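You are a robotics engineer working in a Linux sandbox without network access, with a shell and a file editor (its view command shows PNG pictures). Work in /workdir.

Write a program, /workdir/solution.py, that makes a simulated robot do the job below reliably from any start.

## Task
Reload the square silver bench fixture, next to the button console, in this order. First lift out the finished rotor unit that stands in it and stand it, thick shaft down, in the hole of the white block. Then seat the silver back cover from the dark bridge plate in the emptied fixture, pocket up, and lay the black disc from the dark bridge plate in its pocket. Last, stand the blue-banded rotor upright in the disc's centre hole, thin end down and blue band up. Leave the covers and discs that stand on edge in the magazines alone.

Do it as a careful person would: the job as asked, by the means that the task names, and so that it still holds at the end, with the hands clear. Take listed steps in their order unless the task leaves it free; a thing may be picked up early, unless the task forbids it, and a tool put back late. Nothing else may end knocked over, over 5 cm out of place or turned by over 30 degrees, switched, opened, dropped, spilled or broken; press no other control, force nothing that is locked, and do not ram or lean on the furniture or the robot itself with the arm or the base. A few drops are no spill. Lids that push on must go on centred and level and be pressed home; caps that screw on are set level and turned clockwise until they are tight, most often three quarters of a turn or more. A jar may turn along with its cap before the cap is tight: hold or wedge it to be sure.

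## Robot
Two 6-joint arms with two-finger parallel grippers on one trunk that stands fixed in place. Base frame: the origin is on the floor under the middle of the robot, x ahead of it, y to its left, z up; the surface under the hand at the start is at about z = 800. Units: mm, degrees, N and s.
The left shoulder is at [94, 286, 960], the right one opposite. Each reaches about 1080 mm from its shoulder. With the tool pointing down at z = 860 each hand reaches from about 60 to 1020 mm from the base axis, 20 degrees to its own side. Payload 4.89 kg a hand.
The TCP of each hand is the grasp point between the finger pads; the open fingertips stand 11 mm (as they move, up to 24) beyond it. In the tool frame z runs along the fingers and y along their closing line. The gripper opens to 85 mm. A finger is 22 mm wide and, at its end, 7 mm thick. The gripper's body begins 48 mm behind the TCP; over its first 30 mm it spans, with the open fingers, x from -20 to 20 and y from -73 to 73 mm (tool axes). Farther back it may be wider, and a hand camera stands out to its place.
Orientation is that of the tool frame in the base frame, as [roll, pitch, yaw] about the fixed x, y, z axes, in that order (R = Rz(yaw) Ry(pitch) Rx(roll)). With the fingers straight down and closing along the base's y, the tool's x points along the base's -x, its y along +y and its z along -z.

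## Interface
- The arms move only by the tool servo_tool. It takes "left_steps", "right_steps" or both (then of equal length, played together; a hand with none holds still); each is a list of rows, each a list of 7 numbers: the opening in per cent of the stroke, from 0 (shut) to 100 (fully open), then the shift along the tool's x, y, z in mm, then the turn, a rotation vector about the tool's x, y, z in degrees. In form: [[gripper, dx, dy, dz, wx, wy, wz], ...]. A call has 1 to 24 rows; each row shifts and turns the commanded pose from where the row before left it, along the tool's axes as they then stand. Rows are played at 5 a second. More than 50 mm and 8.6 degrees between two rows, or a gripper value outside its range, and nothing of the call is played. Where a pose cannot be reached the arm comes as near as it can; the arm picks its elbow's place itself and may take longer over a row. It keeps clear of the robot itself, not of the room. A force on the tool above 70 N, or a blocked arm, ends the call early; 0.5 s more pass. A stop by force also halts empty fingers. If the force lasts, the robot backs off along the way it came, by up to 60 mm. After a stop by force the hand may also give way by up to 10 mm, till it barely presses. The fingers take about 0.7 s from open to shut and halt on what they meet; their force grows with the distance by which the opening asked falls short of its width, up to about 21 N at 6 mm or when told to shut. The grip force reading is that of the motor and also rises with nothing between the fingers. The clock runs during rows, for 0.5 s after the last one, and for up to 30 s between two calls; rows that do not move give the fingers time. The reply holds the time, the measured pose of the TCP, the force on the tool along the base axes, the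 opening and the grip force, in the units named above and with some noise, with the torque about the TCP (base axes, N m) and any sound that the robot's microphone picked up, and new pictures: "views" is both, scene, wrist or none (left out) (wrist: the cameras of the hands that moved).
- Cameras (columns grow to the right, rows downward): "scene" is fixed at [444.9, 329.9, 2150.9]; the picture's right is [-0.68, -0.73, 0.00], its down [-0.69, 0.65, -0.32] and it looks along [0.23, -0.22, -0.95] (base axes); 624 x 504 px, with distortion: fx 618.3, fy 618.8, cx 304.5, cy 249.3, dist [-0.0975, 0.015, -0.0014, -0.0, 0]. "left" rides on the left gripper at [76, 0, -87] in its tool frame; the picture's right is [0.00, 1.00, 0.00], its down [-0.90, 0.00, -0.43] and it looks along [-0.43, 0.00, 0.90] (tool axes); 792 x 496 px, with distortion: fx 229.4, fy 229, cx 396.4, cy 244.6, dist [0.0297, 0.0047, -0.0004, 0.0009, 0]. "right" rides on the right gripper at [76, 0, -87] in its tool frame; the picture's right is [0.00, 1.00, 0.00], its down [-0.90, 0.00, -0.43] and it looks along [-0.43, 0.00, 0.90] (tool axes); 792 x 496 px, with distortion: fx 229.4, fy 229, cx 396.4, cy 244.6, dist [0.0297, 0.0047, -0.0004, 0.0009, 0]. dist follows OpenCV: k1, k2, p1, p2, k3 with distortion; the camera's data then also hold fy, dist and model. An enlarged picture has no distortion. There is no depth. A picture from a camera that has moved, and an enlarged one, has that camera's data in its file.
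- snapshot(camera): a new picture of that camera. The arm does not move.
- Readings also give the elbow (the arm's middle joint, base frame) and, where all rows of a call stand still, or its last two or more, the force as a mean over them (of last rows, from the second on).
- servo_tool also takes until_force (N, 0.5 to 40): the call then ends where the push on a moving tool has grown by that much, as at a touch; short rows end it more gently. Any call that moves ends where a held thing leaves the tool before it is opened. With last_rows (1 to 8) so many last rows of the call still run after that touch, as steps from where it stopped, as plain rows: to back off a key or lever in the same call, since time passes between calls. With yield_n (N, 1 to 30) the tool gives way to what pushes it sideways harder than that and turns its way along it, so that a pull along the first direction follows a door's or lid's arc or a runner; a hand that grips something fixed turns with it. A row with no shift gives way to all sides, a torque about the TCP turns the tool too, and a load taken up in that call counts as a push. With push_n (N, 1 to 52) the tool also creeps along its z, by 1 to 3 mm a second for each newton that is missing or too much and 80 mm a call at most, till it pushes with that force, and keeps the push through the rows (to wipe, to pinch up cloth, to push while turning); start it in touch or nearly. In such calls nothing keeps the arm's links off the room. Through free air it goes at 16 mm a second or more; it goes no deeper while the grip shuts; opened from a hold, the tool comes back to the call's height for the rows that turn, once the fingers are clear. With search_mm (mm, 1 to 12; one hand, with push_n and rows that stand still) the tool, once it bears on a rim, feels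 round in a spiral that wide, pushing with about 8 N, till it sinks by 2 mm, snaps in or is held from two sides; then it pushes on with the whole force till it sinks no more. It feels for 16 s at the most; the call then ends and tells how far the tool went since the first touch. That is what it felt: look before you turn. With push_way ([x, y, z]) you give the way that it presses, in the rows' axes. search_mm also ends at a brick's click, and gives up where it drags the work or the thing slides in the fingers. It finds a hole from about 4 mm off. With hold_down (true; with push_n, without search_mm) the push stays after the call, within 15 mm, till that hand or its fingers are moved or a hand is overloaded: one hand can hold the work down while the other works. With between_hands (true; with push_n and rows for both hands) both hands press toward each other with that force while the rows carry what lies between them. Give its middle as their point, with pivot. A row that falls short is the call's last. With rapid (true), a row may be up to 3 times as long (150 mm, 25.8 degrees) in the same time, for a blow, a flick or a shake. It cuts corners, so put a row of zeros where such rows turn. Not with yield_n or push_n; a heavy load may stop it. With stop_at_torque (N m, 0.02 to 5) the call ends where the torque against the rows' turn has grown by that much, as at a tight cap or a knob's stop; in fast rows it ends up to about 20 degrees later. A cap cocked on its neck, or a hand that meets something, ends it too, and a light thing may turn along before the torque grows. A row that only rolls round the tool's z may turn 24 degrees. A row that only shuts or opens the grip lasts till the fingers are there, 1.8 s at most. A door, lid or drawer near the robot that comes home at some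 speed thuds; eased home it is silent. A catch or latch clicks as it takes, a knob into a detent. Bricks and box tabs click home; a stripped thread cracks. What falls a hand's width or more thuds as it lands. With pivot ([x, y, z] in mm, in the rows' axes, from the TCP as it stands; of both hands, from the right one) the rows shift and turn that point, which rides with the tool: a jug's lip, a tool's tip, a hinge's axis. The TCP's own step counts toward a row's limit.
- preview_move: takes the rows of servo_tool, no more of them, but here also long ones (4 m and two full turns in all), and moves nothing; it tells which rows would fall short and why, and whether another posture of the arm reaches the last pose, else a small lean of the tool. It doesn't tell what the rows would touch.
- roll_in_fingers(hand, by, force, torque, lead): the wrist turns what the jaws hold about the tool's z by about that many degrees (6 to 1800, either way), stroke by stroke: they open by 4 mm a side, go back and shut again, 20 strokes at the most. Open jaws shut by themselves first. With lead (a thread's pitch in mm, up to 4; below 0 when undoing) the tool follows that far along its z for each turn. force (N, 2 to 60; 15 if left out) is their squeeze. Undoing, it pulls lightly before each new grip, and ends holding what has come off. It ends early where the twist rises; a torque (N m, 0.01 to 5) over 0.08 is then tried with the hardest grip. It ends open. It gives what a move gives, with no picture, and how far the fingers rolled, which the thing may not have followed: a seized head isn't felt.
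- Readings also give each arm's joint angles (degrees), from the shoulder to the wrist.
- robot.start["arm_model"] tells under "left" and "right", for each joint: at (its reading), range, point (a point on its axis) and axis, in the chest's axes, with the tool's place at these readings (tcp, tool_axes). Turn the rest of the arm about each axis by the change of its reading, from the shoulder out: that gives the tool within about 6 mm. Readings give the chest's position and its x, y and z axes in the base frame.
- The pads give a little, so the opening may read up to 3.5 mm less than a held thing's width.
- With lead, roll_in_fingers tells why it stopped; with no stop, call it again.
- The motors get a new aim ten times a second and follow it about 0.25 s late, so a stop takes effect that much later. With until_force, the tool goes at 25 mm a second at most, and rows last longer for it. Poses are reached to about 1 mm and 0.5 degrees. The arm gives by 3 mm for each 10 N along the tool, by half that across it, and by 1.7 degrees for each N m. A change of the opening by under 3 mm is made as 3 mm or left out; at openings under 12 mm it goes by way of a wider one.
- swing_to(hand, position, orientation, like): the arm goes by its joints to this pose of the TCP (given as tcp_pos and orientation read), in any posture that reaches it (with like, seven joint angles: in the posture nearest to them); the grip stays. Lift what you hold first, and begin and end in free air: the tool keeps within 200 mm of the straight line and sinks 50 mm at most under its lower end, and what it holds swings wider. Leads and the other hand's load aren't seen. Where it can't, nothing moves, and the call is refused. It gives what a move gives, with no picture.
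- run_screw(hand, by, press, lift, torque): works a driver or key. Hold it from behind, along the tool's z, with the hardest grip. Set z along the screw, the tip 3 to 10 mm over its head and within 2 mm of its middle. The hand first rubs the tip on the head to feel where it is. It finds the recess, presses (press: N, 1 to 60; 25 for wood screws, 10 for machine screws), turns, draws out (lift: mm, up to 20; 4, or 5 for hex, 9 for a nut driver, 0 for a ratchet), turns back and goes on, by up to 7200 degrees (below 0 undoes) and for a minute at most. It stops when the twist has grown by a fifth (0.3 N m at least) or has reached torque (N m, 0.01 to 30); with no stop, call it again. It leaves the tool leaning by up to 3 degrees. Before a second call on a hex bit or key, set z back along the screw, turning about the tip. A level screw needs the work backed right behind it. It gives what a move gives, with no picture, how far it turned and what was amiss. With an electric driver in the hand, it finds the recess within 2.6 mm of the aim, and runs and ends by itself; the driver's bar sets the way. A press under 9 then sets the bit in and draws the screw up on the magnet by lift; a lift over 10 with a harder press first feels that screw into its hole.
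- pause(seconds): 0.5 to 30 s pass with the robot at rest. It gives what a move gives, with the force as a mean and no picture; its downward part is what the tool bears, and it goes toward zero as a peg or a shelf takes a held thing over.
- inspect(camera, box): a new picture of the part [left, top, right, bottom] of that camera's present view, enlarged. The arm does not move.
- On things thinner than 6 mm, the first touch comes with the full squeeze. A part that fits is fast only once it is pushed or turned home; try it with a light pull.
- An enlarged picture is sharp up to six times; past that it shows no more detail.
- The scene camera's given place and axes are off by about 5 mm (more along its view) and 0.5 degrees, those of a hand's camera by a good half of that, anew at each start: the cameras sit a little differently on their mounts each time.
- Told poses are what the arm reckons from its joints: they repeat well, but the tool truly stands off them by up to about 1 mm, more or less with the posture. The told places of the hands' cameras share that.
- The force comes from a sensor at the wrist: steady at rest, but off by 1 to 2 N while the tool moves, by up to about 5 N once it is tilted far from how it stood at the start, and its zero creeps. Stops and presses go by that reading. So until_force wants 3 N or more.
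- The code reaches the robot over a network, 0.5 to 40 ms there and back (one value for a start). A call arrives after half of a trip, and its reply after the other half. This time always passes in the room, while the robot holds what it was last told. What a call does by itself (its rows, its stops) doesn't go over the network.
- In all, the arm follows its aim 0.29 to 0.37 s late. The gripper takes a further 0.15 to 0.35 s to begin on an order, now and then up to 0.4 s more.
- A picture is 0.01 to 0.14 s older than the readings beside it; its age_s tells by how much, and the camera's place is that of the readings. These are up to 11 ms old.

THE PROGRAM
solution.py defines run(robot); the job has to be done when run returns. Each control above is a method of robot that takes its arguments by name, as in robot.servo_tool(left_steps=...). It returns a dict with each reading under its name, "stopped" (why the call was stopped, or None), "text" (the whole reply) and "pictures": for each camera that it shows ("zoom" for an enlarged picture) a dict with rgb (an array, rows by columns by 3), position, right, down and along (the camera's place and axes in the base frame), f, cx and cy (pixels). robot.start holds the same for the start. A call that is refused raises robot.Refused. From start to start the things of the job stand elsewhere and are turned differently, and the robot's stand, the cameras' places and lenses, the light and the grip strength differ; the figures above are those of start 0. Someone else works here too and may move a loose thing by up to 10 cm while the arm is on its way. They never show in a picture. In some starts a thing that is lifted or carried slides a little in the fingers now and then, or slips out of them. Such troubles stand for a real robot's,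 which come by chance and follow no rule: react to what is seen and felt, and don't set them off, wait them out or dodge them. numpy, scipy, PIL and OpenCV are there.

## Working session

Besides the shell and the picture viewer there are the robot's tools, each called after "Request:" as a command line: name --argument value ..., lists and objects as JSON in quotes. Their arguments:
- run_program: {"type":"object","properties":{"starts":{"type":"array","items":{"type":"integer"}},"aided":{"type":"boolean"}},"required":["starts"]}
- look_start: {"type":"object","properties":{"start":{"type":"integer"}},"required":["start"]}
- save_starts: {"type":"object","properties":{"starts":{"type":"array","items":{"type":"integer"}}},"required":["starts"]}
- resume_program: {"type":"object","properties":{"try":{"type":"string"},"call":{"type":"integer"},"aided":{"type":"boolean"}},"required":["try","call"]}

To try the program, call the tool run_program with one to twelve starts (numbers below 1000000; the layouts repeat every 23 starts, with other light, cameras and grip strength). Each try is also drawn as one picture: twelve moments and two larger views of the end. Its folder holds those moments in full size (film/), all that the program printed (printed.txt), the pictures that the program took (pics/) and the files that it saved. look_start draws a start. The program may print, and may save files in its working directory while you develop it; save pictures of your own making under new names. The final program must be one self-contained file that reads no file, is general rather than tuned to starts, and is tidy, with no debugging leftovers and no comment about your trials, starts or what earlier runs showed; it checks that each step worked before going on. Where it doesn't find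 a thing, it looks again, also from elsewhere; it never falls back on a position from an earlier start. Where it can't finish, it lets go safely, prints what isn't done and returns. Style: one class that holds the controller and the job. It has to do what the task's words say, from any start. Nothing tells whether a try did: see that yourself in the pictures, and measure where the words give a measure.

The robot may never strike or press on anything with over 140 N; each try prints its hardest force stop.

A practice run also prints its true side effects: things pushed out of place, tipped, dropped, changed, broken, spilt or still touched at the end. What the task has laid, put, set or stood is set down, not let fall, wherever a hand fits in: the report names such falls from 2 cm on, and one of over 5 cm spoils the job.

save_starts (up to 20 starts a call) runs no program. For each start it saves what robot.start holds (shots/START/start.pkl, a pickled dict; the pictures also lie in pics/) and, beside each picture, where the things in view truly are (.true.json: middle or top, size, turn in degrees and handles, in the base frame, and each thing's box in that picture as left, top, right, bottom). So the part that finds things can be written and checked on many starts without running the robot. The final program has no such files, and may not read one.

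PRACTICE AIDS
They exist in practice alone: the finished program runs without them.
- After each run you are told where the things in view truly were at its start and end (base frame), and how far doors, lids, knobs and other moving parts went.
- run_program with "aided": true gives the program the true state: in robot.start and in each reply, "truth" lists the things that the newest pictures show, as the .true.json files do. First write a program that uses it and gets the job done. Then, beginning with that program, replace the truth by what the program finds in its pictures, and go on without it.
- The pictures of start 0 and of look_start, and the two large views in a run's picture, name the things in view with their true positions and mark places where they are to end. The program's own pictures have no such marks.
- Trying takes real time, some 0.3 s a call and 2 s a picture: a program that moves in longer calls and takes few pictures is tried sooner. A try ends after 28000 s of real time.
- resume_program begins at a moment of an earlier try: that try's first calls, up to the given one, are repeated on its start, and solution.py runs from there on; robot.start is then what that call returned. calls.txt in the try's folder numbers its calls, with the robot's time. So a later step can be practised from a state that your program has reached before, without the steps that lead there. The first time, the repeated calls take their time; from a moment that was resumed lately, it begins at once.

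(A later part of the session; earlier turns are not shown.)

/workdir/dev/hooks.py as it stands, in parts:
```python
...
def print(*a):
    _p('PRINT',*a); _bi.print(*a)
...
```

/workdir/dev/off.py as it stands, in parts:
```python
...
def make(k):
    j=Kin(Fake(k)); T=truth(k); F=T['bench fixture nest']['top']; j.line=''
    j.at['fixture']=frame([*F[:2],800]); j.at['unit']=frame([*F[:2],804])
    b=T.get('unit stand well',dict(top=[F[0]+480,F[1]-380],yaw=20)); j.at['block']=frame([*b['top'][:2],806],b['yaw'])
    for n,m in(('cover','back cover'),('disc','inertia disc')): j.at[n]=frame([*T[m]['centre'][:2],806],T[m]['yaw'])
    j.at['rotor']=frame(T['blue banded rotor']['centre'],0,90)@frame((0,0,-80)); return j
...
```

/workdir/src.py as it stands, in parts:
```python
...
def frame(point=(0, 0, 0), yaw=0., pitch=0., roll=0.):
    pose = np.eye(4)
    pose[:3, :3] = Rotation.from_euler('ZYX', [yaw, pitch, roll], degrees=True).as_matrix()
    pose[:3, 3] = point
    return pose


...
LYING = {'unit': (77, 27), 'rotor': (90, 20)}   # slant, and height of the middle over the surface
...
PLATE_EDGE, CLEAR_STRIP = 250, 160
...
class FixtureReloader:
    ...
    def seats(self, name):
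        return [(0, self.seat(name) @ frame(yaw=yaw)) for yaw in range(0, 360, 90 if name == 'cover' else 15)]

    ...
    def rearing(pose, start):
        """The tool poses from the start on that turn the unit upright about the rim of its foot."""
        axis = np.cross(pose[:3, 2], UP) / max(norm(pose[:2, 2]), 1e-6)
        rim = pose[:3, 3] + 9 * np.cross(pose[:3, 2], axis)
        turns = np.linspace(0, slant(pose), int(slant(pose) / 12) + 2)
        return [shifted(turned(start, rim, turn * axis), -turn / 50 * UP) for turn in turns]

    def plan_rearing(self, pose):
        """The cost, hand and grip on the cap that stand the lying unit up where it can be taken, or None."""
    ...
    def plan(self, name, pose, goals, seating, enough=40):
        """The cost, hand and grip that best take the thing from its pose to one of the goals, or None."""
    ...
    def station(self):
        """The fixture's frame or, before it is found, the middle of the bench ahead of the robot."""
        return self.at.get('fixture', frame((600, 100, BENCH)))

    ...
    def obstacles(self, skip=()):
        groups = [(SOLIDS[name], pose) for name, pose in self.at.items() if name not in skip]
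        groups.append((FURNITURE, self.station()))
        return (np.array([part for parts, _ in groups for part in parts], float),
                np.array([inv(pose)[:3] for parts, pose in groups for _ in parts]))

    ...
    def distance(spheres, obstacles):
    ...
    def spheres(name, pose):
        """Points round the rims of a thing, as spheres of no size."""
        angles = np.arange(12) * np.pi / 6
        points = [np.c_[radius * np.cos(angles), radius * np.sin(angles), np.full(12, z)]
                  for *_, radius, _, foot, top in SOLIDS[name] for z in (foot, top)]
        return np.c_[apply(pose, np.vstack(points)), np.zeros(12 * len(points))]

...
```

```bash
cd /workdir && sed -n 780,1251p src.py
```

```text
            ahead = direction(pose[:3, 3] - self.shoulder[hand]) + 12 * SIDE[hand]
            heading, tilt, lean = tool_angles(pose)
            angles.append(np.array([ahead + wrapped(heading - ahead), tilt, lean]))
        shift, change = end[:3, 3] - start[:3, 3], angles[1] - angles[0]
        count = int(max(norm(shift) / step, np.hypot(abs(change[0]) + abs(change[2]), change[1]) / turn)) + 1
        return [tool(start[:3, 3] + shift * i / count, *(angles[0] + change * i / count)) for i in range(1, count + 1)]

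    def follow(self, hand, goal, step, **options):
        """Goes straight to a pose at so many mm a row, and tells whether something stopped it."""
        poses = [self.tcp(hand)] + self.between(hand, self.tcp(hand), goal, step, 6 if self.held else 8)
        moves = [inv(a) @ b for a, b in zip(poses, poses[1:])]
        rows = [[self.opening[hand] / .85, *move[:3, 3].tolist(),
                 *Rotation.from_matrix(move[:3, :3]).as_rotvec(degrees=True).tolist()] for move in moves]
        return self.servo(hand, rows, **options)

    def go(self, hand, goal, step):
        if self.follow(hand, goal, step):
            raise RuntimeError('the arm was stopped on its way')

    def settle(self, hand, goal):
        for _ in range(2):
            error = inv(self.tcp(hand)) @ goal
            if norm(error[:3, 3]) > .5 or Rotation.from_matrix(error[:3, :3]).magnitude() > .005:
                self.go(hand, goal, 8)

    def travel(self, hand, goal):
        """Goes to a pose clear of all that is known: straight if it can, else round or over."""
        held = self.held if self.held and self.held[0] == hand else None
        obstacles, start = self.obstacles(), self.tcp(hand)
        gap = self.gap(hand) if held else self.opening[hand]

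        def room(pose):
            return self.room(hand, pose, obstacles, gap, held, 3, False)

        def clear(least, *poses):
            return all(room(pose) > least - 1.5 for a, b in zip(poses, poses[1:])
                       for pose in self.between(hand, a, b, 20, 7))

        def ways():
            if clear(least, start, goal):
                yield [goal]
            for length, turn in itertools.product((50, 110), (30, -30, 60, -60, 90, -90)) if held else []:
                aside = shifted(start, length * frame(yaw=direction((goal - start)[:, 3]) + turn)[:3, 0])
                if clear(least, start, aside) and clear(max(least, min(at_goal, 20)), aside, goal):
                    yield [aside, goal]
            for rise, inward in itertools.product((0, 25, 50, 80, 120, 170, 230), (0, 120, 240)):
                height = max(start[2, 3], goal[2, 3]) + rise
                a, b = (self.within_reach(hand, shifted(pose, (height - pose[2, 3]) * UP)) for pose in (start, goal))
                over = [a, self.drawn_in(hand, a, inward), self.drawn_in(hand, b, inward), b] if inward else [a, b]
                if clear(min(at_start, 10), start, a) and clear(min(at_goal, 10), b, goal) and clear(wanted, *over):
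                    yield over + [goal]

        wanted = 28
        at_start, at_goal = np.clip([room(start), room(goal)], -20, wanted)
        least = max(8, min(at_start, at_goal))
        way = next(ways(), None) if at_goal > 0 else None
        if not way:
            raise RuntimeError('there is no clear way')
        for other in SIDE:
            if other != hand and not np.allclose(goal, self.parked(hand)):
                self.park(other)
        for pose in way:
            if norm(pose - self.tcp(hand)) > 1 or pose is goal:
                self.go(hand, pose, 30 if held else 45)
        self.settle(hand, goal)

    @staticmethod
    def parked(hand):
        return tool((430, 470 * SIDE[hand], 1090))

    def park(self, hand):
        if not (self.held and self.held[0] == hand) and norm(self.tcp(hand)[:3, 3] - self.parked(hand)[:3, 3]) > 20:
            self.travel(hand, self.parked(hand))

    # Finding things

    @staticmethod
    def middle(name, pose):
        return apply(pose, (0, 0, SIZE[name][1] / 2))

    def find(self, name):
        """Places a thing roughly, and tells whether it was the scene camera that saw it."""
        if name in self.at:
            for hand in SIDE:
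                self.park(hand)
            score, pose = self.measure('scene', name, self.at[name])
            if score >= LEAST_MATCH[name]:
                if norm((self.middle(name, pose) - self.middle(name, self.at[name]))[:2]) > 10:
                    self.at[name] = pose
                return True
        for camera in self.sightings(name):
            return camera == 'scene'
        raise LookupError(f'the {name} is nowhere to be seen')

    def survey(self, name):
        """Measures a thing from close by, searching for it if need be. Returns the hand that saw it."""
        def guesses():
            yield
            if name in STEPS and norm(self.middle(name, self.at[name]) - self.seat(name)[:3, 3]) < 200:
                self.at[name] = self.seat(name)
                yield
            yield from self.sightings(name)

        for attempt, _ in enumerate(guesses()):
            hand = self.view(name, self.at[name], attempt)
            if hand and self.look(hand, name):
                for other, pose in list(self.at.items()):
                    near = norm(self.middle(other, pose) - self.middle(name, self.at[name])) < 170
                    if near and other not in (name, 'fixture') and name in STEPS and not self.in_base(other):
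                        self.look(hand, other)
                return hand
        raise LookupError(f'the {name} is nowhere to be seen')

    def sightings(self, name):
        """Searches with the scene camera, then with the hands, and yields the camera for each likely place."""
        (x0, x1), (y0, y1) = WORK_AREA

        def areas(columns, rows):
            half = (x1 - x0) / columns / 2, (y1 - y0) / rows / 2
            return [(apply(self.station(), (x0 + half[0] * (2 * i + 1), y0 + half[1] * (2 * j + 1), 3)), half)
                    for i in range(columns) for j in range(rows)]

        def likely(camera, places):
            guesses = [guess for place in places for guess in self.search(camera, name, *place)]
            tried, found = [], []
            for _, pose in sorted(guesses, key=lambda guess: -guess[0]):
                middle = self.middle(name, pose)
                sure = any(score > LEAST_MATCH[name] + .15 for score, _ in found)
                if not sure and len(tried) < 5 and sum(norm(middle - other) < 30 for other in tried) < 2:
                    tried.append(middle)
                    found.append(self.measure(camera, name, pose))
            for score, pose in sorted(found, key=lambda result: -result[0])[:2]:
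                if score >= LEAST_MATCH[name] * (.75 if camera == 'scene' else 1):
                    self.at[name] = pose
                    yield camera

        last = self.middle(name, self.at[name]) if name in self.at else self.station()[:3, 3]
        for columns in (2, 3):
            for hand in SIDE:
                self.park(hand)
            yield from likely('scene', areas(columns, columns))
        places = sorted(areas(3, 4), key=lambda place: norm(place[0] - last))
        for place in [] if self.held else [(np.r_[last[:2], BENCH + 3], (110, 110))] + places:
            hand = self.view('disc', frame(place[0]), nearest=250)
            if hand:
                yield from likely(hand, [place])

    def view(self, name, pose, attempt=0, nearest=110):
        """Gives a hand's camera a free view of a thing, another at each attempt. Returns the hand, or None."""
        middle, obstacles = self.middle(name, pose), self.obstacles()
        best_tilt = (45 if name in SHAFTS and slant(pose) < 45 else 20) + (0, -10, 10)[attempt % 3]
        best_aside = (0, 30, -30)[attempt % 3]
        options = []
        for hand, tilt, aside, extra in itertools.product(SIDE, range(-20, 60, 10), range(-90, 91, 30), (0, 40, 90)):
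            reach = middle - self.shoulder[hand]
            goal = backed(tool(middle, direction(reach) + aside, tilt), nearest + extra)
            waiting = norm(self.tcp(hand)[:3, 3] - self.parked(hand)[:3, 3]) < 20
            cost = abs(tilt - best_tilt) + abs(aside - best_aside) / 3 + extra / 3 + norm(reach) / 15 + 10 * waiting
            options.append((cost, hand, goal))
        covers = [(SOLIDS[other], at) for other, at in self.at.items() if other not in [name] + UNDER.get(name, [])]
        best = 1e3, None, None
        for cost, hand, goal in sorted(options, key=lambda option: option[0]):
            if cost < best[0] and self.room(hand, goal, obstacles, 85, least_bend=20) > 35:
                cost += 150 * (1 - self.share_in_view(goal @ self.mount[hand], name, pose, covers))
                best = min(best, (cost, hand, goal), key=lambda option: option[0])
        _, hand, goal = best
        if hand:
            self.opening[hand] = 85
            self.travel(hand, goal)
        return hand

    def search(self, camera, name, centre, half):
        """Scored guesses at where the thing rests in an area, however it is turned."""
        yaws = {'disc': [0], 'rotor': [0], 'fixture': range(-21, 22, 7)}.get(name, range(0, 90, 8))
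        poses = [frame(centre, yaw) for yaw in yaws]
        if name in SHAFTS and 'fixture' in self.at:
            tilt, height = LYING[name]
            poses += [frame(centre + height * UP, yaw, tilt) @ frame((0, 0, -80)) for yaw in range(0, 360, 8)]
        spans = [(-half[0], half[0]), (-half[1], half[1])]
        corners = itertools.product(*[(low - 50, high + 50) for low, high in spans], (0, 100))
        picture = self.picture(camera, centre + np.array(list(corners)))
        if not picture:
            return []
        guesses = self.scan(picture, name, poses, grid(4, *spans, (0, 0)), 2.4, [])
        if name not in STEPS or 'fixture' not in self.at:
            return guesses[:10]
        others = [self.middle(other, at) for other, at in self.at.items() if other not in [name, 'fixture'] + UNDER[name]]
        obstacles, covers, kept = self.obstacles([name]), self.covers(camera, name), []
        for score, pose in guesses[:40]:
            middle = self.middle(name, pose)
            toward = (picture['pose'][:3, 3] - middle) / (picture['pose'][2, 3] - middle[2])
            raised = (shifted(pose, rise * toward) for rise in range(0, 75, 5))
            pose = next((at for at in raised if self.distance(self.spheres(name, at), obstacles) > -8), pose)
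            if (all(norm(middle - other) > 30 for other in others)
                    and self.share_in_view(picture['pose'], name, pose, covers) > .4):
                kept.append((score, pose))
        return kept

    def look(self, hand, name, exact=False):
        """Measures a resting thing near where it is thought to be, and tells whether it is there."""
        if name == 'disc' and norm(self.at[name][:3, 3] - self.at['cover'][:3, 3]) < 45 and self.nested(hand):
            return True
        score, pose = self.measure(hand, name, self.at[name], exact)
        if score >= LEAST_MATCH[name]:
            self.at[name] = pose
        return score >= LEAST_MATCH[name]

    def measure(self, camera, name, guess, exact=False):
        """The score and pose of the best fit near the guess."""
        middle, covers = self.middle(name, guess), self.covers(camera, name)
        picture = self.picture(camera, self.bounds(name, guess, 8 if exact else 30))
        if not picture:
            return 0., guess
        if exact:
            return self.match(picture, name, [guess], 1, [(-5, 5), (-5, 5), (-1, 1)], (3, 3, 1, .1, .1, 2),
                              middle, covers)
        yaws = range(-8, 9, 4) if name in SHAFTS and slant(guess) > 45 else [0]
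        spins = [0] if name in ('disc', 'rotor') else range(-45, 45, 5)
        poses = [turned(guess, middle, yaw * UP) @ frame(yaw=spin) for spin in spins for yaw in yaws]
        if name == 'rotor' and slant(guess) > 45:
            poses += [pose @ frame((0, 0, 134), pitch=180) for pose in poses]
        if camera == 'scene':
            return self.match(picture, name, poses, 2, [(-28, 28), (-28, 28), (0, 0)],
                              (5, 5, .2, .1, .1, 5), middle, covers)
        if name in STEPS:
            return self.match_freely(picture, name, poses, middle, covers)
        low = BENCH - guess[2, 3]
        return self.match(picture, name, poses, 3, [(-30, 30), (-30, 30), (low - 3, low + 9)],
                          (5, 5, 3, .1, .1, 5), middle, covers)

    def nested(self, hand):
        """Tells whether the disc lies down in the cover's pocket, where only its hub stands out."""
        if not self.look(hand, 'cover'):
            return False
        seat, covers = self.seat('disc'), self.covers(hand, 'disc')
        score, pose = self.match(self.picture(hand, self.bounds('disc', seat, 15)), 'hub', [seat], .7,
                                 [(-3, 3), (-3, 3), (0, 0)], (2, 2, .1, .1, .1, .1), seat[:3, 3], covers)
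        if score < LEAST_MATCH['hub'] or norm(pose[:3, 3] - seat[:3, 3]) > 3.2:
            return False
        self.at['disc'] = pose
        return True

    def match_freely(self, picture, name, poses, middle, covers):
        """Fits a thing that may rest on something or askew, and levels it if it is all but level."""
        spans = [(-30, 30), (-30, 30), (-max(6, middle[2] - BENCH - SIZE[name][1] / 2), 27)]
        spread = 5, 5, 5, 6, 6, 6
        score, pose = self.match(picture, name, poses, 3, spans, spread, middle, covers)
        if score < LEAST_MATCH[name] + .1:
            tilts = [tilt * frame(yaw=yaw + tilt)[:3, 0] for tilt in (12, 24) for yaw in range(0, 360, 60)]
            askew = [turned(pose, middle, tilt) for pose in poses[::2] for tilt in tilts]
            score, pose = max((score, pose), self.match(picture, name, askew, 4, spans, spread, middle, covers),
                              key=lambda result: result[0])
        axis = pose[:3, 2]
        level = UP if slant(pose) < 45 else axis * [1, 1, 0] / norm(axis[:2])
        turn = np.degrees(np.cross(axis, level))
        if norm(turn) < 2 and score >= LEAST_MATCH[name]:
            middle = self.middle(name, pose)
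            return self.fit(picture, name, turned(pose, middle, turn), (3, 3, 3, .1, .1, 3), middle, covers, 1)
        return score, pose

    def check_hold(self):
        """Measures how the thing now sits in the fingers, and tells whether it could."""
        hand, name, hold = self.held
        tcp = self.tcp(hand)
        guess = tcp @ self.aligned(name, hold)
        picture = self.picture(hand, self.bounds(name, guess, 12))
        pivot, covers, axes = apply(tcp, (0, 0, 6)), self.covers(hand, name), tcp[:3, :3]
        model = 'spindle' if name == 'unit' else name
        score, pose = self.fit(picture, model, guess, (.3, .2, .3, .1, .2, .1), pivot, covers, 1.2, axes)
        poses = [turned(guess, pivot, angle * axes[:, 1]) for angle in range(-36, 37, 3)]
        slid = self.match(picture, model, poses, 1.2, [(-18, 18), (0, 0), (-18, 18)], (2, .3, 2, .2, 3, .2),
                          pivot, covers, axes)
        if slid[0] > score + .04:
            score, pose = slid
        self.held = hand, name, inv(tcp) @ (pose if score >= LEAST_MATCH[model] else guess)
        return score >= LEAST_MATCH[model]

    def calibrate(self, hand):
        """Corrects the place of a hand's camera by where it sees the finger pads."""
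        for opening in (85, 70, 55):
            self.fingers(hand, opening)
            tcp, edges = self.tcp(hand), pads(self.gap(hand))
            picture = self.picture(hand, apply(tcp, np.vstack([edges[:, :3] + shift for shift in (-10, 10)])))
            score, pose = self.match(picture, edges, [tcp], 1, [(-10, 10), (-10, 10), (-14, 14)],
                                     (4, 4, 4, .25, .25, .25), picture['pose'][:3, 3], [], tcp[:3, :3])
            if score > LEAST_MATCH['pads']:
                self.mount[hand] = inv(pose) @ tcp @ self.mount[hand]
                return
        raise LookupError(f'the {hand} camera does not show the fingers')

    @staticmethod
    def bounds(name, pose, margin):
        radius, height = SIZE[name]
        return apply(pose, np.vstack([ring(radius + margin, z)[:, :3] for z in (-margin, height + margin)]))

    def covers(self, camera, name):
        """The solids, with their poses, that may hide a thing from a camera."""
        covers = [(SOLIDS[other], pose) for other, pose in self.at.items() if other != name]
        if self.held and self.held[1] != name:
            covers.append((SOLIDS[self.held[1]], self.held_pose()))
        if camera in SIDE:
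            covers.append((hand_solids(self.gap(camera)), self.tcp(camera)))
        return covers

    # Pictures

    def picture(self, camera, points):
        """The edges in an enlarged picture of these points; None if they are out of view."""
        lens = self.lens[camera]
        pose = self.tcp(camera) @ self.mount[camera] if camera in SIDE else self.mount[camera]
        local = apply(inv(pose), points)
        rays = local[:, :2] / np.maximum(local[:, 2:], 10)
        rays *= 1 + lens.get('dist', [0])[0] * np.minimum((rays ** 2).sum(1, keepdims=True), 1)
        size = np.array(lens['rgb'].shape[1::-1])
        spots = np.clip(rays * lens['f'] + [lens['cx'], lens['cy']], 0, size)
        if np.ptp(spots, axis=0).min() < 4:
            return None
        half = np.maximum(np.ptp(spots, axis=0), size / 6) / 2
        centre = np.clip((spots.min(0) + spots.max(0)) / 2, half, size - half)
        box = tuple(int(round(value)) for value in (*(centre - half), *(centre + half)))
        if (camera, box) not in self.pictures:
            zoom = self.robot.inspect(camera=camera, box=list(box))['pictures']['zoom']
            lens = np.array([[zoom['f'], 0, zoom['cx']], [0, zoom['f'], zoom['cy']], [0, 0, 1]])
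            self.pictures[camera, box] = dict(self.edges(zoom['rgb']), pose=pose, f=zoom['f'], rgb=zoom['rgb'],
                                              projection=lens @ inv(pose)[:3], trees={})
        return self.pictures[camera, box]

    @staticmethod
    def edges(rgb):
        """Edge points to a fraction of a pixel, and the way toward their brighter side."""
        grey = cv2.GaussianBlur(np.log(rgb.astype(np.float32) @ np.float32([.55, .3, .15]) + 70), (0, 0), 1.2)
        gx, gy = cv2.Sobel(grey, -1, 1, 0), cv2.Sobel(grey, -1, 0, 1)
        strength = np.hypot(gx, gy)
        gain = 100 / max(np.percentile(strength, 30), .015)
        scaled = [np.clip(g * gain, -23000, 23000).astype(np.int16) for g in (gx, gy)]
        on = cv2.Canny(*scaled, 300, 600, L2gradient=True) > 0
        pixels = np.argwhere(on)[:, ::-1]
        ways = np.c_[gx[on], gy[on]] / strength[on][:, None]
        a, b, c = (map_coordinates(strength, (pixels + k * ways).T[::-1], order=1) for k in (-1, 0, 1))
        peak = np.clip((c - a) / np.maximum(4 * b - 2 * a - 2 * c, 1e-6), -.7, .7)
        return dict(pixels=pixels, spots=pixels + peak[:, None] * ways, ways=ways)

    @staticmethod
    def project(picture, points):
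        image = points @ picture['projection'][:, :3].T + picture['projection'][:, 3]
        return image[:, :2] / image[:, 2:]

    @staticmethod
    def in_view(camera_pose, model, pose, covers):
        """The model's edge samples that the camera sees, and their places."""
        eye = camera_pose[:3, 3]
        if isinstance(model, str):
            samples, covers = [EDGES[model]], [(SOLIDS[model], pose)] + covers
            x, y, _ = apply(inv(pose), eye)
            for (radius, foot, top), side in itertools.product(BARRELS.get(model, []), (-1, 1)):
                if np.hypot(x, y) > 1.2 * radius:
                    angle = np.arctan2(y, x) + side * np.arccos(radius / np.hypot(x, y))
                    flank = radius * np.cos(angle), radius * np.sin(angle)
                    samples.append(line((*flank, foot), (*flank, top), 0, 2))
            model = np.vstack(samples)
        points = apply(pose, model[:, :3])
        far = norm(eye - points, axis=1, keepdims=True)
        steps = np.minimum(.8 * 1.22 ** np.arange(28), far) / far
        sight = points[:, None] + (eye - points)[:, None] * steps[..., None]
        seen = (points - eye) @ camera_pose[:3, 2] > 20
        for parts, place in covers:
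            x, y, z = np.moveaxis(apply(inv(place), sight), -1, 0)
            r = np.hypot(x, y)
            for mx, my, hx, hy, radius, bore, foot, top in parts if r.min() < 130 else []:
                seen &= ~((abs(x - mx) < hx - .15) & (abs(y - my) < hy - .15) & (r < radius - .15) & (r > bore + .15)
                          & (z > foot + .1) & (z < top - .1)).any(1)
        return model[seen], points[seen]

    def share_in_view(self, camera_pose, model, pose, covers):
        shown, whole = (len(self.in_view(camera_pose, model, pose, some)[0]) for some in (covers, []))
        return shown / max(whole, 1)

    def outline(self, picture, model, pose, covers):
        """The model's edges as the picture should show them: points, pixels, normals, and which have a bright side."""
        samples, points = self.in_view(picture['pose'], model, pose, covers)
        pixels = self.project(picture, points)
        along = self.project(picture, points + .1 * samples[:, 3:6] @ pose[:3, :3].T) - pixels
        length = norm(along, axis=1)
        broadside = length > .3 * length.sum() / max(len(length), 1)
        normals = np.c_[along[:, 1], -along[:, 0]][broadside] / length[broadside, None]
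        return points[broadside], pixels[broadside], normals, samples[broadside, 6] > 0

    def scan(self, picture, model, poses, shifts, tolerance, covers):
        """Tries every pose at every shift, and returns the best of each with their scores, best first."""
        height, width, _ = picture['rgb'].shape
        far = norm(poses[0][:3, 3] - picture['pose'][:3, 3])
        blur = max(1., tolerance * picture['f'] / far)
        # How near each pixel is to an edge: by direction with its sign, by direction alone, and to blue.
        maps = np.zeros((37, height, width), np.float32)
        angles = np.arctan2(picture['ways'][:, 1], picture['ways'][:, 0])
        for sector in range(24):
            blank = np.ones((height, width), np.uint8)
            blank[tuple(picture['pixels'][np.cos(angles - sector * np.pi / 12) > .96].T[::-1])] = 0
            maps[sector] = np.exp(-.5 * np.minimum(cv2.distanceTransform(blank, cv2.DIST_L2, 3) / blur, 6) ** 2)
        maps[24:36] = np.maximum(maps[:12], maps[12:24])
        for nearness in maps[:36]:
            nearness -= .6 * cv2.blur(nearness, (int(12 * blur),) * 2)
        red, _, blue = np.moveaxis(picture['rgb'].astype(np.float32), -1, 0)
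        maps[36] = cv2.dilate(np.float32(blue - red > .28 * (blue + red + 20)), np.ones((int(3 * blur),) * 2))
        projection = picture['projection'] + np.outer([.5, .5, 0], picture['projection'][2])
        tiles = np.unique(np.round((shifts - shifts.mean(0)) / (.35 * far)), axis=0, return_inverse=True)[1].ravel()
        guesses = []
        for tile, pose in itertools.product(range(tiles.max() + 1), poses):
            part = shifts[tiles == tile]
            points, _, normals, signed = self.outline(picture, model, shifted(pose, part.mean(0)), covers)
            if len(points) < 30:
                continue
            sectors = np.round(np.arctan2(normals[:, 1], normals[:, 0]) * 12 / np.pi).astype(int)
            some = np.linspace(0, len(points) - 1, 120).astype(int)
            points, layers = points[some] - part.mean(0), np.where(signed, sectors % 24, 24 + sectors % 12)[some]
            if isinstance(model, str) and model == 'rotor' and far > 300:
                points, layers = np.vstack([points, [apply(pose, BLUE_BAND)] * 20]), np.r_[layers, [36] * 20]
            x, y, z = (np.float32(projection[:, :3] @ points.T + projection[:, 3:])[:, None]
                       + np.float32(projection[:, :3] @ part.T)[..., None])
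            rows, columns = np.int32((y / z).clip(0, height - 1)), np.int32((x / z).clip(0, width - 1))
            scores = maps.take((np.int32(layers) * height + rows) * width + columns).mean(1)
            for _ in range(2):
                best = scores.argmax()
                guesses.append((scores[best], shifted(pose, part[best])))
                scores[abs(part - part[best]).max(1) < 3 * tolerance] = -1
        return sorted(guesses, key=lambda guess: -guess[0])

    def fit(self, picture, model, pose, spread, pivot, covers, tolerance, axes=np.eye(3)):
        """Draws a pose onto the nearest edges, by about the spread (mm and degrees along the axes) at most.

        Returns a score and the pose. The score is the share of the outline that then has an edge, in the direction
        where that is least, and is less if most of the thing is hidden.
        """
        stiffness = 1 / np.r_[spread[:3], np.radians(spread[3:])] ** 2
        limit = np.array(picture['rgb'].shape[1::-1]) - 3
        total = np.zeros(6)
        for tolerance in np.r_[np.geomspace(tolerance, .5, 5), .5, .5, .5]:
            points, pixels, normals, signed = self.outline(picture, model, pose, covers)
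            shown = ((pixels > 2) & (pixels < limit)).all(1)
            points, pixels, normals, signed = points[shown], pixels[shown], normals[shown], signed[shown]
            if len(points) < 30 or len(picture['spots']) < 30:
                return 0., pose
            scale = ((points - picture['pose'][:3, 3]) @ picture['pose'][:3, 2]).mean() / picture['f']
            width = max(tolerance / scale, 1.2)
            weight = 3 * 2 ** (round(2 * np.log2(width)) / 2)
            if weight not in picture['trees']:
                picture['trees'][weight] = cKDTree(np.c_[picture['spots'], weight * picture['ways']])
            apart, index = picture['trees'][weight].query(
                [np.c_[pixels, weight * normals], np.c_[pixels, weight * np.where(signed[:, None], normals, -normals)]])
            hit = np.exp(-.5 * (apart.min(0) / width) ** 2)
            miss = ((picture['spots'][np.choose(apart.argmin(0), index)] - pixels) * normals).sum(1) * scale
            slope = np.stack([((self.project(picture, points + .1 * axis) - pixels) * normals).sum(1)
                              for axis in np.eye(3)], 1) * scale / .1
            slope = np.c_[slope @ axes, np.cross(points - pivot, slope) @ axes]
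            trust = hit / (width * scale) ** 2
            change = np.linalg.solve(slope.T @ (slope * trust[:, None]) + np.diag(stiffness),
                                     slope.T @ (trust * miss) - stiffness * total)
            total += change
            pose = shifted(turned(pose, pivot, np.degrees(axes @ change[3:])), axes @ change[:3])
        shares = np.linalg.solve(normals.T @ normals + 1e-3 * np.eye(2), normals.T @ (normals * hit[:, None]))
        shown = len(points) / len(self.in_view(picture['pose'], model, pose, [])[0])
        return np.linalg.eigvals(shares).real.min() * min(1, shown / .45), pose

    def match(self, picture, model, poses, step, spans, spread, pivot, covers, axes=np.eye(3)):
        """Scans the poses over the spans and fits the likeliest; returns the best score and pose."""
        guesses = self.scan(picture, model, poses, grid(step, *spans) @ axes.T, .7 * step, covers)
        fits = [self.fit(picture, model, pose, spread, pivot, covers, max(step, 1.2), axes) for _, pose in guesses[:5]]
        return max(fits, key=lambda result: result[0], default=(0., poses[0]))


def run(robot):
    FixtureReloader(robot).run()
```

```bash
cd /workdir && cat mk.sh dev/hooks.py dev/exp3.py dev/mc.py dev/ed.py; wc -l dev/off.py; ls runs
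```

```text
#!/bin/sh
cat /workdir/src.py /workdir/dev/hooks.py $@ > /workdir/solution.py && python3 -m py_compile /workdir/solution.py


# ---------------- development hooks (not part of the final program)
import pickle as _pk, time as _tm, traceback as _tb, builtins as _bi
np.set_printoptions(precision=1, suppress=True, linewidth=200)
_NAMES={'spindle':'pressed rotor unit','unit':'pressed rotor unit','cover':'back cover','disc':'inertia disc','hub':'inertia disc','rotor':'blue banded rotor','fixture':'bench fixture nest','block':'unit stand well'}
_ARM='80049568000000000000007d94288c046c656674947d948c05706f696e74945d945d942847404e00000000000047407a4000000000004700000000000000006561738c057269676874947d9468035d945d942847404e00000000000047c07a400000000000470000000000000000656173752e'
_log=open('log.txt','w')
def _p(*a):
    _log.write(' '.join(map(str,a))+'\n'); _log.flush()
def print(*a):
    _p('PRINT',*a); _bi.print(*a)
class _Spy:
    def __init__(s,r): s.r=r; s.start=r.start; s.Refused=r.Refused; s.truth={}; s.note(r.start); s.fill()
    def fill(s):
        s.start=dict(s.start)
        if len(s.start.get('pictures',{}))<3:
            s.start['pictures']={c:s.note(s.r.snapshot(camera=c))['pictures'][c] for c in ('scene','left','right')}
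        if 'arm_model' not in s.start: s.start['arm_model']=_pk.loads(bytes.fromhex(_ARM))
    def note(s,x):
        for t in x.get('truth',[]): s.truth[t['name']]=t
        return x
    def __getattr__(s,k): return lambda **a: s.note(getattr(s.r,k)(**a))
class Dev(FixtureReloader):
    n=0; ctx=''
    def err(s,model,pose):
        t=s.robot.truth.get(_NAMES.get(model)) if isinstance(model,str) else None
        if not t: return ''
        z={'unit':80,'spindle':80,'rotor':80,'cover':12,'disc':4.3,'hub':4.3,'block':6,'fixture':20}[model]
        return 'err %s tilt %.1f/%s'%(apply(pose,(0,0,z))-np.array(t.get('centre') or t['top']),slant(pose),t.get('tilt'))
    def match(s,picture,model,poses,step,spans,spread,pivot,covers,axes=np.eye(3)):
        t=_tm.process_time(); sc,pose=super().match(picture,model,poses,step,spans,spread,pivot,covers,axes); s.n+=1
        nm=model if isinstance(model,str) else 'pads'
        _p('  [%03d] t%.0f %s %s %.2f at %s %s (%.1fs)'%(s.n,s.reading['t'],s.ctx,nm,sc,pose[:3,3],s.err(model,pose),_tm.process_time()-t))
        im=(255*(picture['rgb'][...,::-1]/255.)**.75).astype(np.uint8)
        for q in s.outline(picture,model,pose,covers)[1]:
            if np.abs(q).max()<5000: cv2.circle(im,tuple(np.round(q*8).astype(int)),10,(0,255,0),-1,cv2.LINE_AA,3)
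        cv2.putText(im,'%d %s %s %.2f'%(s.n,s.ctx,nm,sc),(5,25),0,.8,(0,255,255),2); cv2.imwrite('m%03d.jpg'%s.n,im)
        ok,png=cv2.imencode('.png',picture['rgb'])
        _pk.dump(dict(png=png,pic={k:picture[k] for k in('pose','f','projection')},args=(model,poses,step,spans,spread,pivot,covers,axes),ctx=s.ctx,result=(sc,pose),truth=dict(s.robot.truth)),open('m%03d.pkl'%s.n,'wb'))
        return sc,pose
    def measure(s,camera,name,guess,exact=False):
        s.ctx=camera[0]+(':exact' if exact else ':wide'); return super().measure(camera,name,guess,exact)
    def drag(s,name):
        _p('DRAG',name); return super().drag(name)
    def stand_up(s,hand,grip):
        _p('STAND UP',hand,tool_angles(s.at['unit']@grip)); return super().stand_up(hand,grip)
    def centre_disc(s):
        _p('CENTRE disc'); return super().centre_disc()
    def check_hold(s):
        s.ctx=s.held[0][0]+':held'; old=s.held[2]; r=super().check_hold(); new=s.held[2]; nm=s.held[1]
        d=s.middle(nm,new)-s.middle(nm,old); a=np.degrees(np.arccos(min(1,old[:3,2]@new[:3,2])))
        if norm(d)>2 or a>1.5: _p('     slid',d,'%.1f deg'%a)
        return r
    def search(s,camera,name,centre,half):
        t=_tm.process_time(); g=super().search(camera,name,centre,half)
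        _p('  search',camera,name,centre[:2],['%.2f %s'%(a,s.middle(name,b)[:2].round()) for a,b in g[:1]],'%.1fs'%(_tm.process_time()-t)); return g
    def pick(s,name,hand,grip):
        _p('PICK',name,hand,tool_angles(s.at[name]@grip),'grip at',grip[:3,3]); return super().pick(name,hand,grip)
    def release(s):
        h,n,_=s.held; _p('RELEASE',n,'off seat',s.held_pose()[:3,3]-s.seat(n)[:3,3],'slant %.1f'%slant(s.held_pose()),'tool',tool_angles(s.tcp(h)),'F',s.reading[h+'_wrist_force']); return super().release()
    def seated(s,name):
        r=super().seated(name)
        if s.in_base(name): _p('  seated?',name,r,s.at[name][:3,3]-s.seat(name)[:3,3],'%.1f'%slant(s.at[name]))
        return r
    def servo(s,hand,rows,**o):
        try: return super().servo(hand,rows,**o)
        finally:
            st=s.reading['stopped']
            if st: _p('  stop t%.0f'%s.reading['t'],'touch' if 'as was asked' in st else st[:110],s.reading[hand+'_tcp_pos'],s.reading[hand+'_wrist_force'],s.gap(hand))
    def move(s,name):
        _p('MOVE',name,'t%.0f'%s.reading['t']); return super().move(name)
def run(robot):
    t0=_tm.time()
    try: Dev(_Spy(robot)).run(); _p('REAL %.0f s'%(_tm.time()-t0))
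    except Exception:
        _p(_tb.format_exc()); raise

class Exp(Dev):
    def run(s):
        s.at['fixture']=frame((550,175,800))
        for h in SIDE: s.park(h); s.calibrate(h)
        s.at['rotor']=frame((710,355,820),0,90)@frame((0,0,-80)); s.at['cover']=frame((550,175,820)); s.at['disc']=frame((550,175,833))
        s.at['block']=frame((978,-204,806),22); s.at['unit']=frame((696,-60,829),0,75)@frame((0,0,-80))
        s.bring('unit'); _p('EXP done 1')
        for az,y in ((180,-40),(100,-20)):
            s.survey('unit'); home=frame((730,y,800),az,0)
            plan=s.plan('unit',s.at['unit'],[(0,frame((730,y,800),a)) for a in range(0,360,45)],False); hand=plan[1]
            s.pick('unit',*plan[1:]); s.lay_down([(0,frame((730,y,800),a)) for a in range(0,360,45)])
            s.survey('unit'); _p('EXP stood',s.at['unit'][:3,3],slant(s.at['unit']))
            d=frame(yaw=az)[:3,0]; top=apply(s.at['unit'],(0,0,150))
            s.opening[hand]=0; s.travel(hand,tool(top-75*d+8*UP,0,0)); s.go(hand,tool(top-20*d+8*UP,0,0),3); s.go(hand,tool(top-75*d+68*UP,0,0),20)
            s.opening[hand]=85; s.bring('unit'); _p('EXP done',az)
def run(robot):
    try: Exp(_Spy(robot)).run()
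    except Exception:
        _p(_tb.format_exc()); raise
from off import *
import src, collections
def scenario(seed,name=None):
    r=np.random.default_rng(seed); k=int(r.integers(23)); j=make(k)
    name=name or list(STEPS)[r.integers(4)]
    for h in SIDE: j.park(h)
    start=j.middle(name,j.at[name]); 
    for o in STEPS:
        if o==name: break
        j.at[o]=j.seat(o)
    end=j.seat(name)[:3,3]; mode=r.random()
    while True:
        p=start+(end-start)*r.random()+r.normal(0,60,3)
        if mode<.3 and name in SHAFTS: p=j.at['block'][:3,3]+r.normal(0,90,3)
        if mode>.8: p=j.at['fixture'][:3,3]+r.normal(0,90,3)
        if not -100<p[0]-j.at['fixture'][0,3]<520 or not -490<p[1]-j.at['fixture'][1,3]<290: continue
        tilt,h=LYING.get(name,(0,SIZE[name][1]/2))
        pose=frame((p[0],p[1],j.surface(p)+h),r.uniform(0,360),tilt)@frame((0,0,-SIZE[name][1]/2))
        ax=apply(pose,[(0,0,z) for z in np.linspace(0,SIZE[name][1],17)])
        d=min(j.distance(j.spheres(name,pose),j.obstacles([name])),j.distance(np.c_[ax,np.full(17,5)],j.obstacles([name])))
        if d>0 and (d<25 or .3<mode<.8 or name not in SHAFTS and mode<.3): break
    j.at[name]=pose; return j,k,name,d
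if __name__=='__main__':
    C=collections.Counter()
    for seed in range(int(sys.argv[1]),int(sys.argv[2])):
        j,k,name,d=scenario(seed,*sys.argv[3:]); msgs=[]; src.print=lambda *a: msgs.append(a[0]); t=time.time()
        pf=j.drag
        def push(n): j.line+=' | DRAG'; j.width=0; pf(n)
        j.drag=push; j.review=lambda n:None
        rel=j.middle(name,j.at[name])-j.at['fixture'][:3,3]; az=direction(j.at[name][:,2]); ok=True
        try: j.bring(name)
        except (LookupError,AssertionError) as e: ok=False; msgs.append(repr(e))
        C[name,ok,'DRAG' in j.line]+=1
        if not ok or msgs or j.line.count('|')>int(__import__('os').environ.get('N',3)) or time.time()-t>20: print(seed,k,name,ok,'F',j.at['fixture'][:2,3],'rel',rel[:2].round(),'az %.0f d %.0f'%(az,d),j.line[:150],collections.Counter(msgs).most_common(2),'%.0fs'%(time.time()-t),flush=True)
    print(sorted(C.items()))
s=open('/workdir/src.py').read()
def rep(a,b,n=1):
    global s
    assert s.count(a)==n,(a,s.count(a))
    s=s.replace(a,b)
def sub(start,end,new):
    global s
    assert s.count(start)==1,start
    a=s.index(start); b=s.index(end,a); s=s[:a]+new+s[b:]
def save(): open('/workdir/src.py','w').write(s)
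49 dev/off.py
003_start0
004_start0
005_start0
006_start0
007_start0
007_start1
007_start2
007_start4
007_start5
007_start7
008_start0
008_start1
009_start10
009_start11
009_start12
009_start13
009_start14
009_start15
009_start16
009_start17
009_start18
009_start19
009_start8
009_start9
010_start5
011_start0
011_start5
011_start7
012_start0
012_start1
012_start2
012_start4
013_start0
014_start0
015_start2
016_start2
017_start2
018_start2
```

```bash
cd /workdir && cat dev/off.py; cd dev; export OMP_NUM_THREADS=1; for s in 9 10 22; do N=0 python3 mc.py $s $((s+1)) unit; done
```

```text
import sys,pickle,time; sys.path[:0]=['/workdir','/workdir/dev']
from src import *
import json
np.set_printoptions(precision=1,suppress=True,linewidth=170)
def truth(s):
    T={}
    for c in ['scene','left','right']:
        for t in json.load(open(f'/workdir/shots/{s%23}/pics/000_{c}.true.json'))['things']: T[t['name']]=t
    return T
class Fake:
    class Refused(Exception): pass
    def __init__(s,k): s.start=pickle.load(open(f'/workdir/shots/{k}/start.pkl','rb'))
class Kin(FixtureReloader):
    verbose=True; picks=0
    def servo(s,hand,rows,**o):
        T=s.tcp(hand)
        for r in rows:
            assert norm(r[1:4])<=50 and norm(r[4:])<=8.6
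            M=np.eye(4); M[:3,3]=r[1:4]; M[:3,:3]=Rotation.from_rotvec(r[4:],degrees=True).as_matrix(); T=T@M
            assert s.arm(hand,T,1) is not None,('reach',T[:3,3],tool_angles(T))
            if o and s.held and (T@s.held[2])[2,3]<s.floor(T@s.held[2]): stop=True; break
        else: stop=False
        s.reading=dict(s.reading); s.reading[hand+'_tcp_pos']=T[:3,3]; s.reading[hand+'_orientation']=Rotation.from_matrix(T[:3,:3]).as_euler('xyz',degrees=True)
        s.reading[hand+'_finger_gap']=rows[0][0]*.85 or s.width; return stop
    def floor(s,T):
        n=s.held[1]
        if norm(T[:2,3]-s.seat(n)[:2,3])<10: return s.seat(n)[2,3]+(8 if n=='disc' else 0)
        return T[2,3]+(800-s.spheres(n,T)[:,2].min())
    def look(s,*a,**k): return True
    def check_hold(s): s.held=s.held[0],s.held[1],s.aligned(s.held[1],s.held[2]); return True
    def get_ready(s):
        for h in SIDE: s.park(h)
    def pick(s,name,hand,grip):
        s.width=STEPS[name]['width']; s.line+=' | %s %s %d,%d,%d'%(name,hand[0],*tool_angles(s.at[name]@grip).round()); return super().pick(name,hand,grip)
    def stand_up(s,hand,grip):
        s.width=79; s.line+=' | REAR %s %d,%d,%d'%(hand[0],*tool_angles(s.at['unit']@grip).round()); super().stand_up(hand,grip)
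    def release(s):
        s.line+=' > %d,%d'%(*tool_angles(s.tcp(s.held[0])).round()[:2],); n=s.held[1]; super().release()
        if s.in_base(n): s.at[n][2,3]=s.seat(n)[2,3]
def make(k):
    j=Kin(Fake(k)); T=truth(k); F=T['bench fixture nest']['top']; j.line=''
    j.at['fixture']=frame([*F[:2],800]); j.at['unit']=frame([*F[:2],804])
    b=T.get('unit stand well',dict(top=[F[0]+480,F[1]-380],yaw=20)); j.at['block']=frame([*b['top'][:2],806],b['yaw'])
    for n,m in(('cover','back cover'),('disc','inertia disc')): j.at[n]=frame([*T[m]['centre'][:2],806],T[m]['yaw'])
    j.at['rotor']=frame(T['blue banded rotor']['centre'],0,90)@frame((0,0,-80)); return j
if __name__=='__main__':
    import src
    for k in map(int,sys.argv[1:]):
        j=make(k); t=time.time(); src.print=lambda *a: None if a[0].startswith('Done') else print('   ',*a); j.run(); print(k,j.line,'%.0fs'%(time.time()-t))
9 9 unit False F [600.  75.] rel [ 260. -200.] az -146 d 22  | unit r 34,-3,0 > 90,-3 | unit l -90,11,0 > -90,11 | unit l -90,11,0 > -90,11 | unit l -90,11,0 > -90,11 | unit l -90,11,0 > -90,11 | unit l -90,11, [("LookupError('the unit would not go in')", 1)] 33s
[(('unit', False, False), 1)]
10 17 unit False F [600. 125.] rel [ 346. -472.] az -49 d 3  | unit r -52,27,13 > 0,27 | unit l 0,11,0 > 0,11 | unit l 0,11,0 > 0,11 | unit l 0,11,0 > 0,11 | unit l 0,11,0 > 0,11 | unit l 0,11,0 > 0,11 | unit l [("LookupError('the unit would not go in')", 1)] 34s
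[(('unit', False, False), 1)]
22 17 unit False F [600. 125.] rel [ 396. -319.] az -4 d 1  | unit r -4,43,0 > 0,43 | unit l 0,11,0 > 0,11 | unit l 0,11,0 > 0,11 | unit l 0,11,0 > 0,11 | unit l 0,11,0 > 0,11 | unit l 0,11,0 > 0,11 | unit l 0 [("LookupError('the unit would not go in')", 1)] 32s
[(('unit', False, False), 1)]
```

```bash
cd /workdir/dev; export OMP_NUM_THREADS=1; cat > t1.py <<'E'
from off import *
for k in range(23):
    j=make(k); st=j.station(); b=j.at['block']
    out=''
    for y in (-140,-60,20,100,180,260):
        out+=' |'
        for x in (100,130,160,190,220):
            pose=st@frame((x,y,0))
            if j.distance(j.spheres('unit',pose),j.obstacles(['unit']))<5: out+=' '; continue
            p=j.plan('unit',pose,j.seats('unit'),True,1)
            out+=p[1][0] if p else '.'
    print(k,st[:2,3],b[:2,3],out,flush=True)
E
python3 t1.py
```

```text
0 [550. 125.] [ 889. -185.]  |rrrll |lllll |lllll |lllll |lllll |rllll
1 [550.  25.] [1037. -329.]  |rrrrr |rrrrr |rrrrr |rrrrr |rrrrr |rrrrr
2 [550. 175.] [ 978. -204.]  |rrrrr |rrrrr |rrrrr |rrrrr |rrrrr |rrrr.
3 [550. 125.] [ 920. -220.]  |rrrll |rrlll |rlrrl |rrrll |rrrrl |rllll
4 [550. 225.] [1048. -171.]  |rrrrr |rrrrr |rrrrr |rrrrr |rrrrr |r....
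5 [650. 225.] [1094. -232.]  |rrrrr |rrrrr |rrrrr |rrr.. |r.... |.....
6 [550.  25.] [1030. -355.]  |rrrrr |rrrrr |rrrrr |rrrrr |rrrrr |rrrrr
7 [550.  75.] [ 962. -270.]  |rrrrr |rrrrr |rrrrr |rrrrr |rrrrr |rrrrr
8 [550. 125.] [1030. -255.]  |rrrrr |rrrrr |rrrrr |rrrrr |rrrrr |rrrrr
9 [600.  75.] [ 927. -294.]  |rrrrr |rrrrr |rrrrr |rrrrr |rrrrr |rrrrr
10 [550. 125.] [ 954. -241.]  |rrrrr |rrrrr |rrrrr |rrrrr |rrrrr |rrrrr
11 [600. 125.] [1048. -221.]  |rrrrr |rrrrr |rrrrr |rrrrr |rrrrr |rrrr.
12 [600. 125.] [1038. -203.]  |rrrrr |rrrrr |rrrrr |rrrrr |rrrrr |rrrr.
13 [550.  25.] [1030. -355.]  |rrrrr |rrrrr |rrrrr |rrrrr |rrrrr |rrrrr
14 [550. 125.] [ 920. -303.]  |rrrrr |rrrrr |rrrrr |rrrrr |rrrrr |rrrrr
15 [550. 125.] [ 865. -201.]  |rrrll |lllll |lllll |lllll |lllll |rllll
16 [550. 125.] [ 987. -277.]  |rrrrr |rrrrr |rrrrr |rrrrr |rrrrr |rrrrr
17 [600. 125.] [1061. -309.]  |rrrrr |rrrrr |rrrrr |rrrrr |rrrrr |rrrr.
18 [550. 125.] [1030. -255.]  |rrrrr |rrrrr |rrrrr |rrrrr |rrrrr |rrrrr
19 [550. 125.] [1030. -255.]  |rrrrr |rrrrr |rrrrr |rrrrr |rrrrr |rrrrr
20 [550. 125.] [1040. -295.]  |rrrrr |rrrrr |rrrrr |rrrrr |rrrrr |rrrrr
21 [550. 225.] [ 944. -139.]  |rrlll |lllll |llllr |lllll |lllll |lllll
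22 [550. 225.] [ 870. -219.]  |rrlll |lllll |lllll |lllll |lllll |lllll
```

```bash
cd /workdir/dev; export OMP_NUM_THREADS=1; cat > t1.py <<'E'
from off import *
for k in (9,17,2):
    j=make(k); st=j.station(); b=j.at['block']; name='unit'; half=80; obstacles=j.obstacles([name])
    for y in (-60,20,100,180):
        out=''
        for yaw in range(0,360,45):
            tilt,height=LYING['unit']
            pose = j.station() @ frame((CLEAR_STRIP, y, height), yaw, tilt) @ frame((0, 0, -half))
            d=j.distance(j.spheres(name, pose), obstacles)
            p=j.plan_rearing(pose)
            up=j.rearing(pose,pose)[-1]
            out+=' | %d d%.0f %s foot %s up %s'%(yaw,d,p and (round(p[0]),p[1]),pose[:3,3].round(),bool(j.plan('unit',up,j.seats('unit'),True,1)))
        print(k,y,out.replace(' | ','\n      '))
    break
E
python3 t1.py
```

```text
9 -60 
      0 d24 None foot [682.  15. 809.] up True
      45 d32 (59, 'left') foot [705. -40. 809.] up True
      90 d60 (41, 'right') foot [760. -63. 809.] up True
      135 d22 None foot [815. -40. 809.] up True
      180 d15 None foot [838.  15. 809.] up True
      225 d12 None foot [815.  70. 809.] up True
      270 d48 (29, 'left') foot [760.  93. 809.] up True
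      315 d42 (29, 'right') foot [705.  70. 809.] up True
9 20 
      0 d24 (61, 'left') foot [682.  95. 809.] up True
      45 d42 (55, 'left') foot [705.  40. 809.] up True
      90 d60 None foot [760.  17. 809.] up True
      135 d22 None foot [815.  40. 809.] up True
      180 d23 None foot [838.  95. 809.] up True
      225 d22 None foot [815. 150. 809.] up True
      270 d48 (26, 'left') foot [760. 173. 809.] up True
      315 d42 (32, 'left') foot [705. 150. 809.] up True
9 100 
      0 d18 (27, 'left') foot [682. 175. 809.] up True
      45 d20 (23, 'left') foot [705. 120. 809.] up True
      90 d44 (29, 'left') foot [760.  97. 809.] up True
      135 d50 None foot [815. 120. 809.] up True
      180 d25 None foot [838. 175. 809.] up True
      225 d22 (42, 'left') foot [815. 230. 809.] up True
      270 d60 (28, 'left') foot [760. 253. 809.] up True
      315 d59 (33, 'left') foot [705. 230. 809.] up True
9 180 
      0 d6 (24, 'left') foot [682. 255. 809.] up True
      45 d19 (43, 'left') foot [705. 200. 809.] up True
      90 d64 (25, 'left') foot [760. 177. 809.] up True
      135 d33 None foot [815. 200. 809.] up True
      180 d5 None foot [838. 255. 809.] up True
      225 d50 (42, 'left') foot [815. 310. 809.] up True
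      270 d53 (26, 'left') foot [760. 333. 809.] up True
      315 d7 (41, 'left') foot [705. 310. 809.] up True
```

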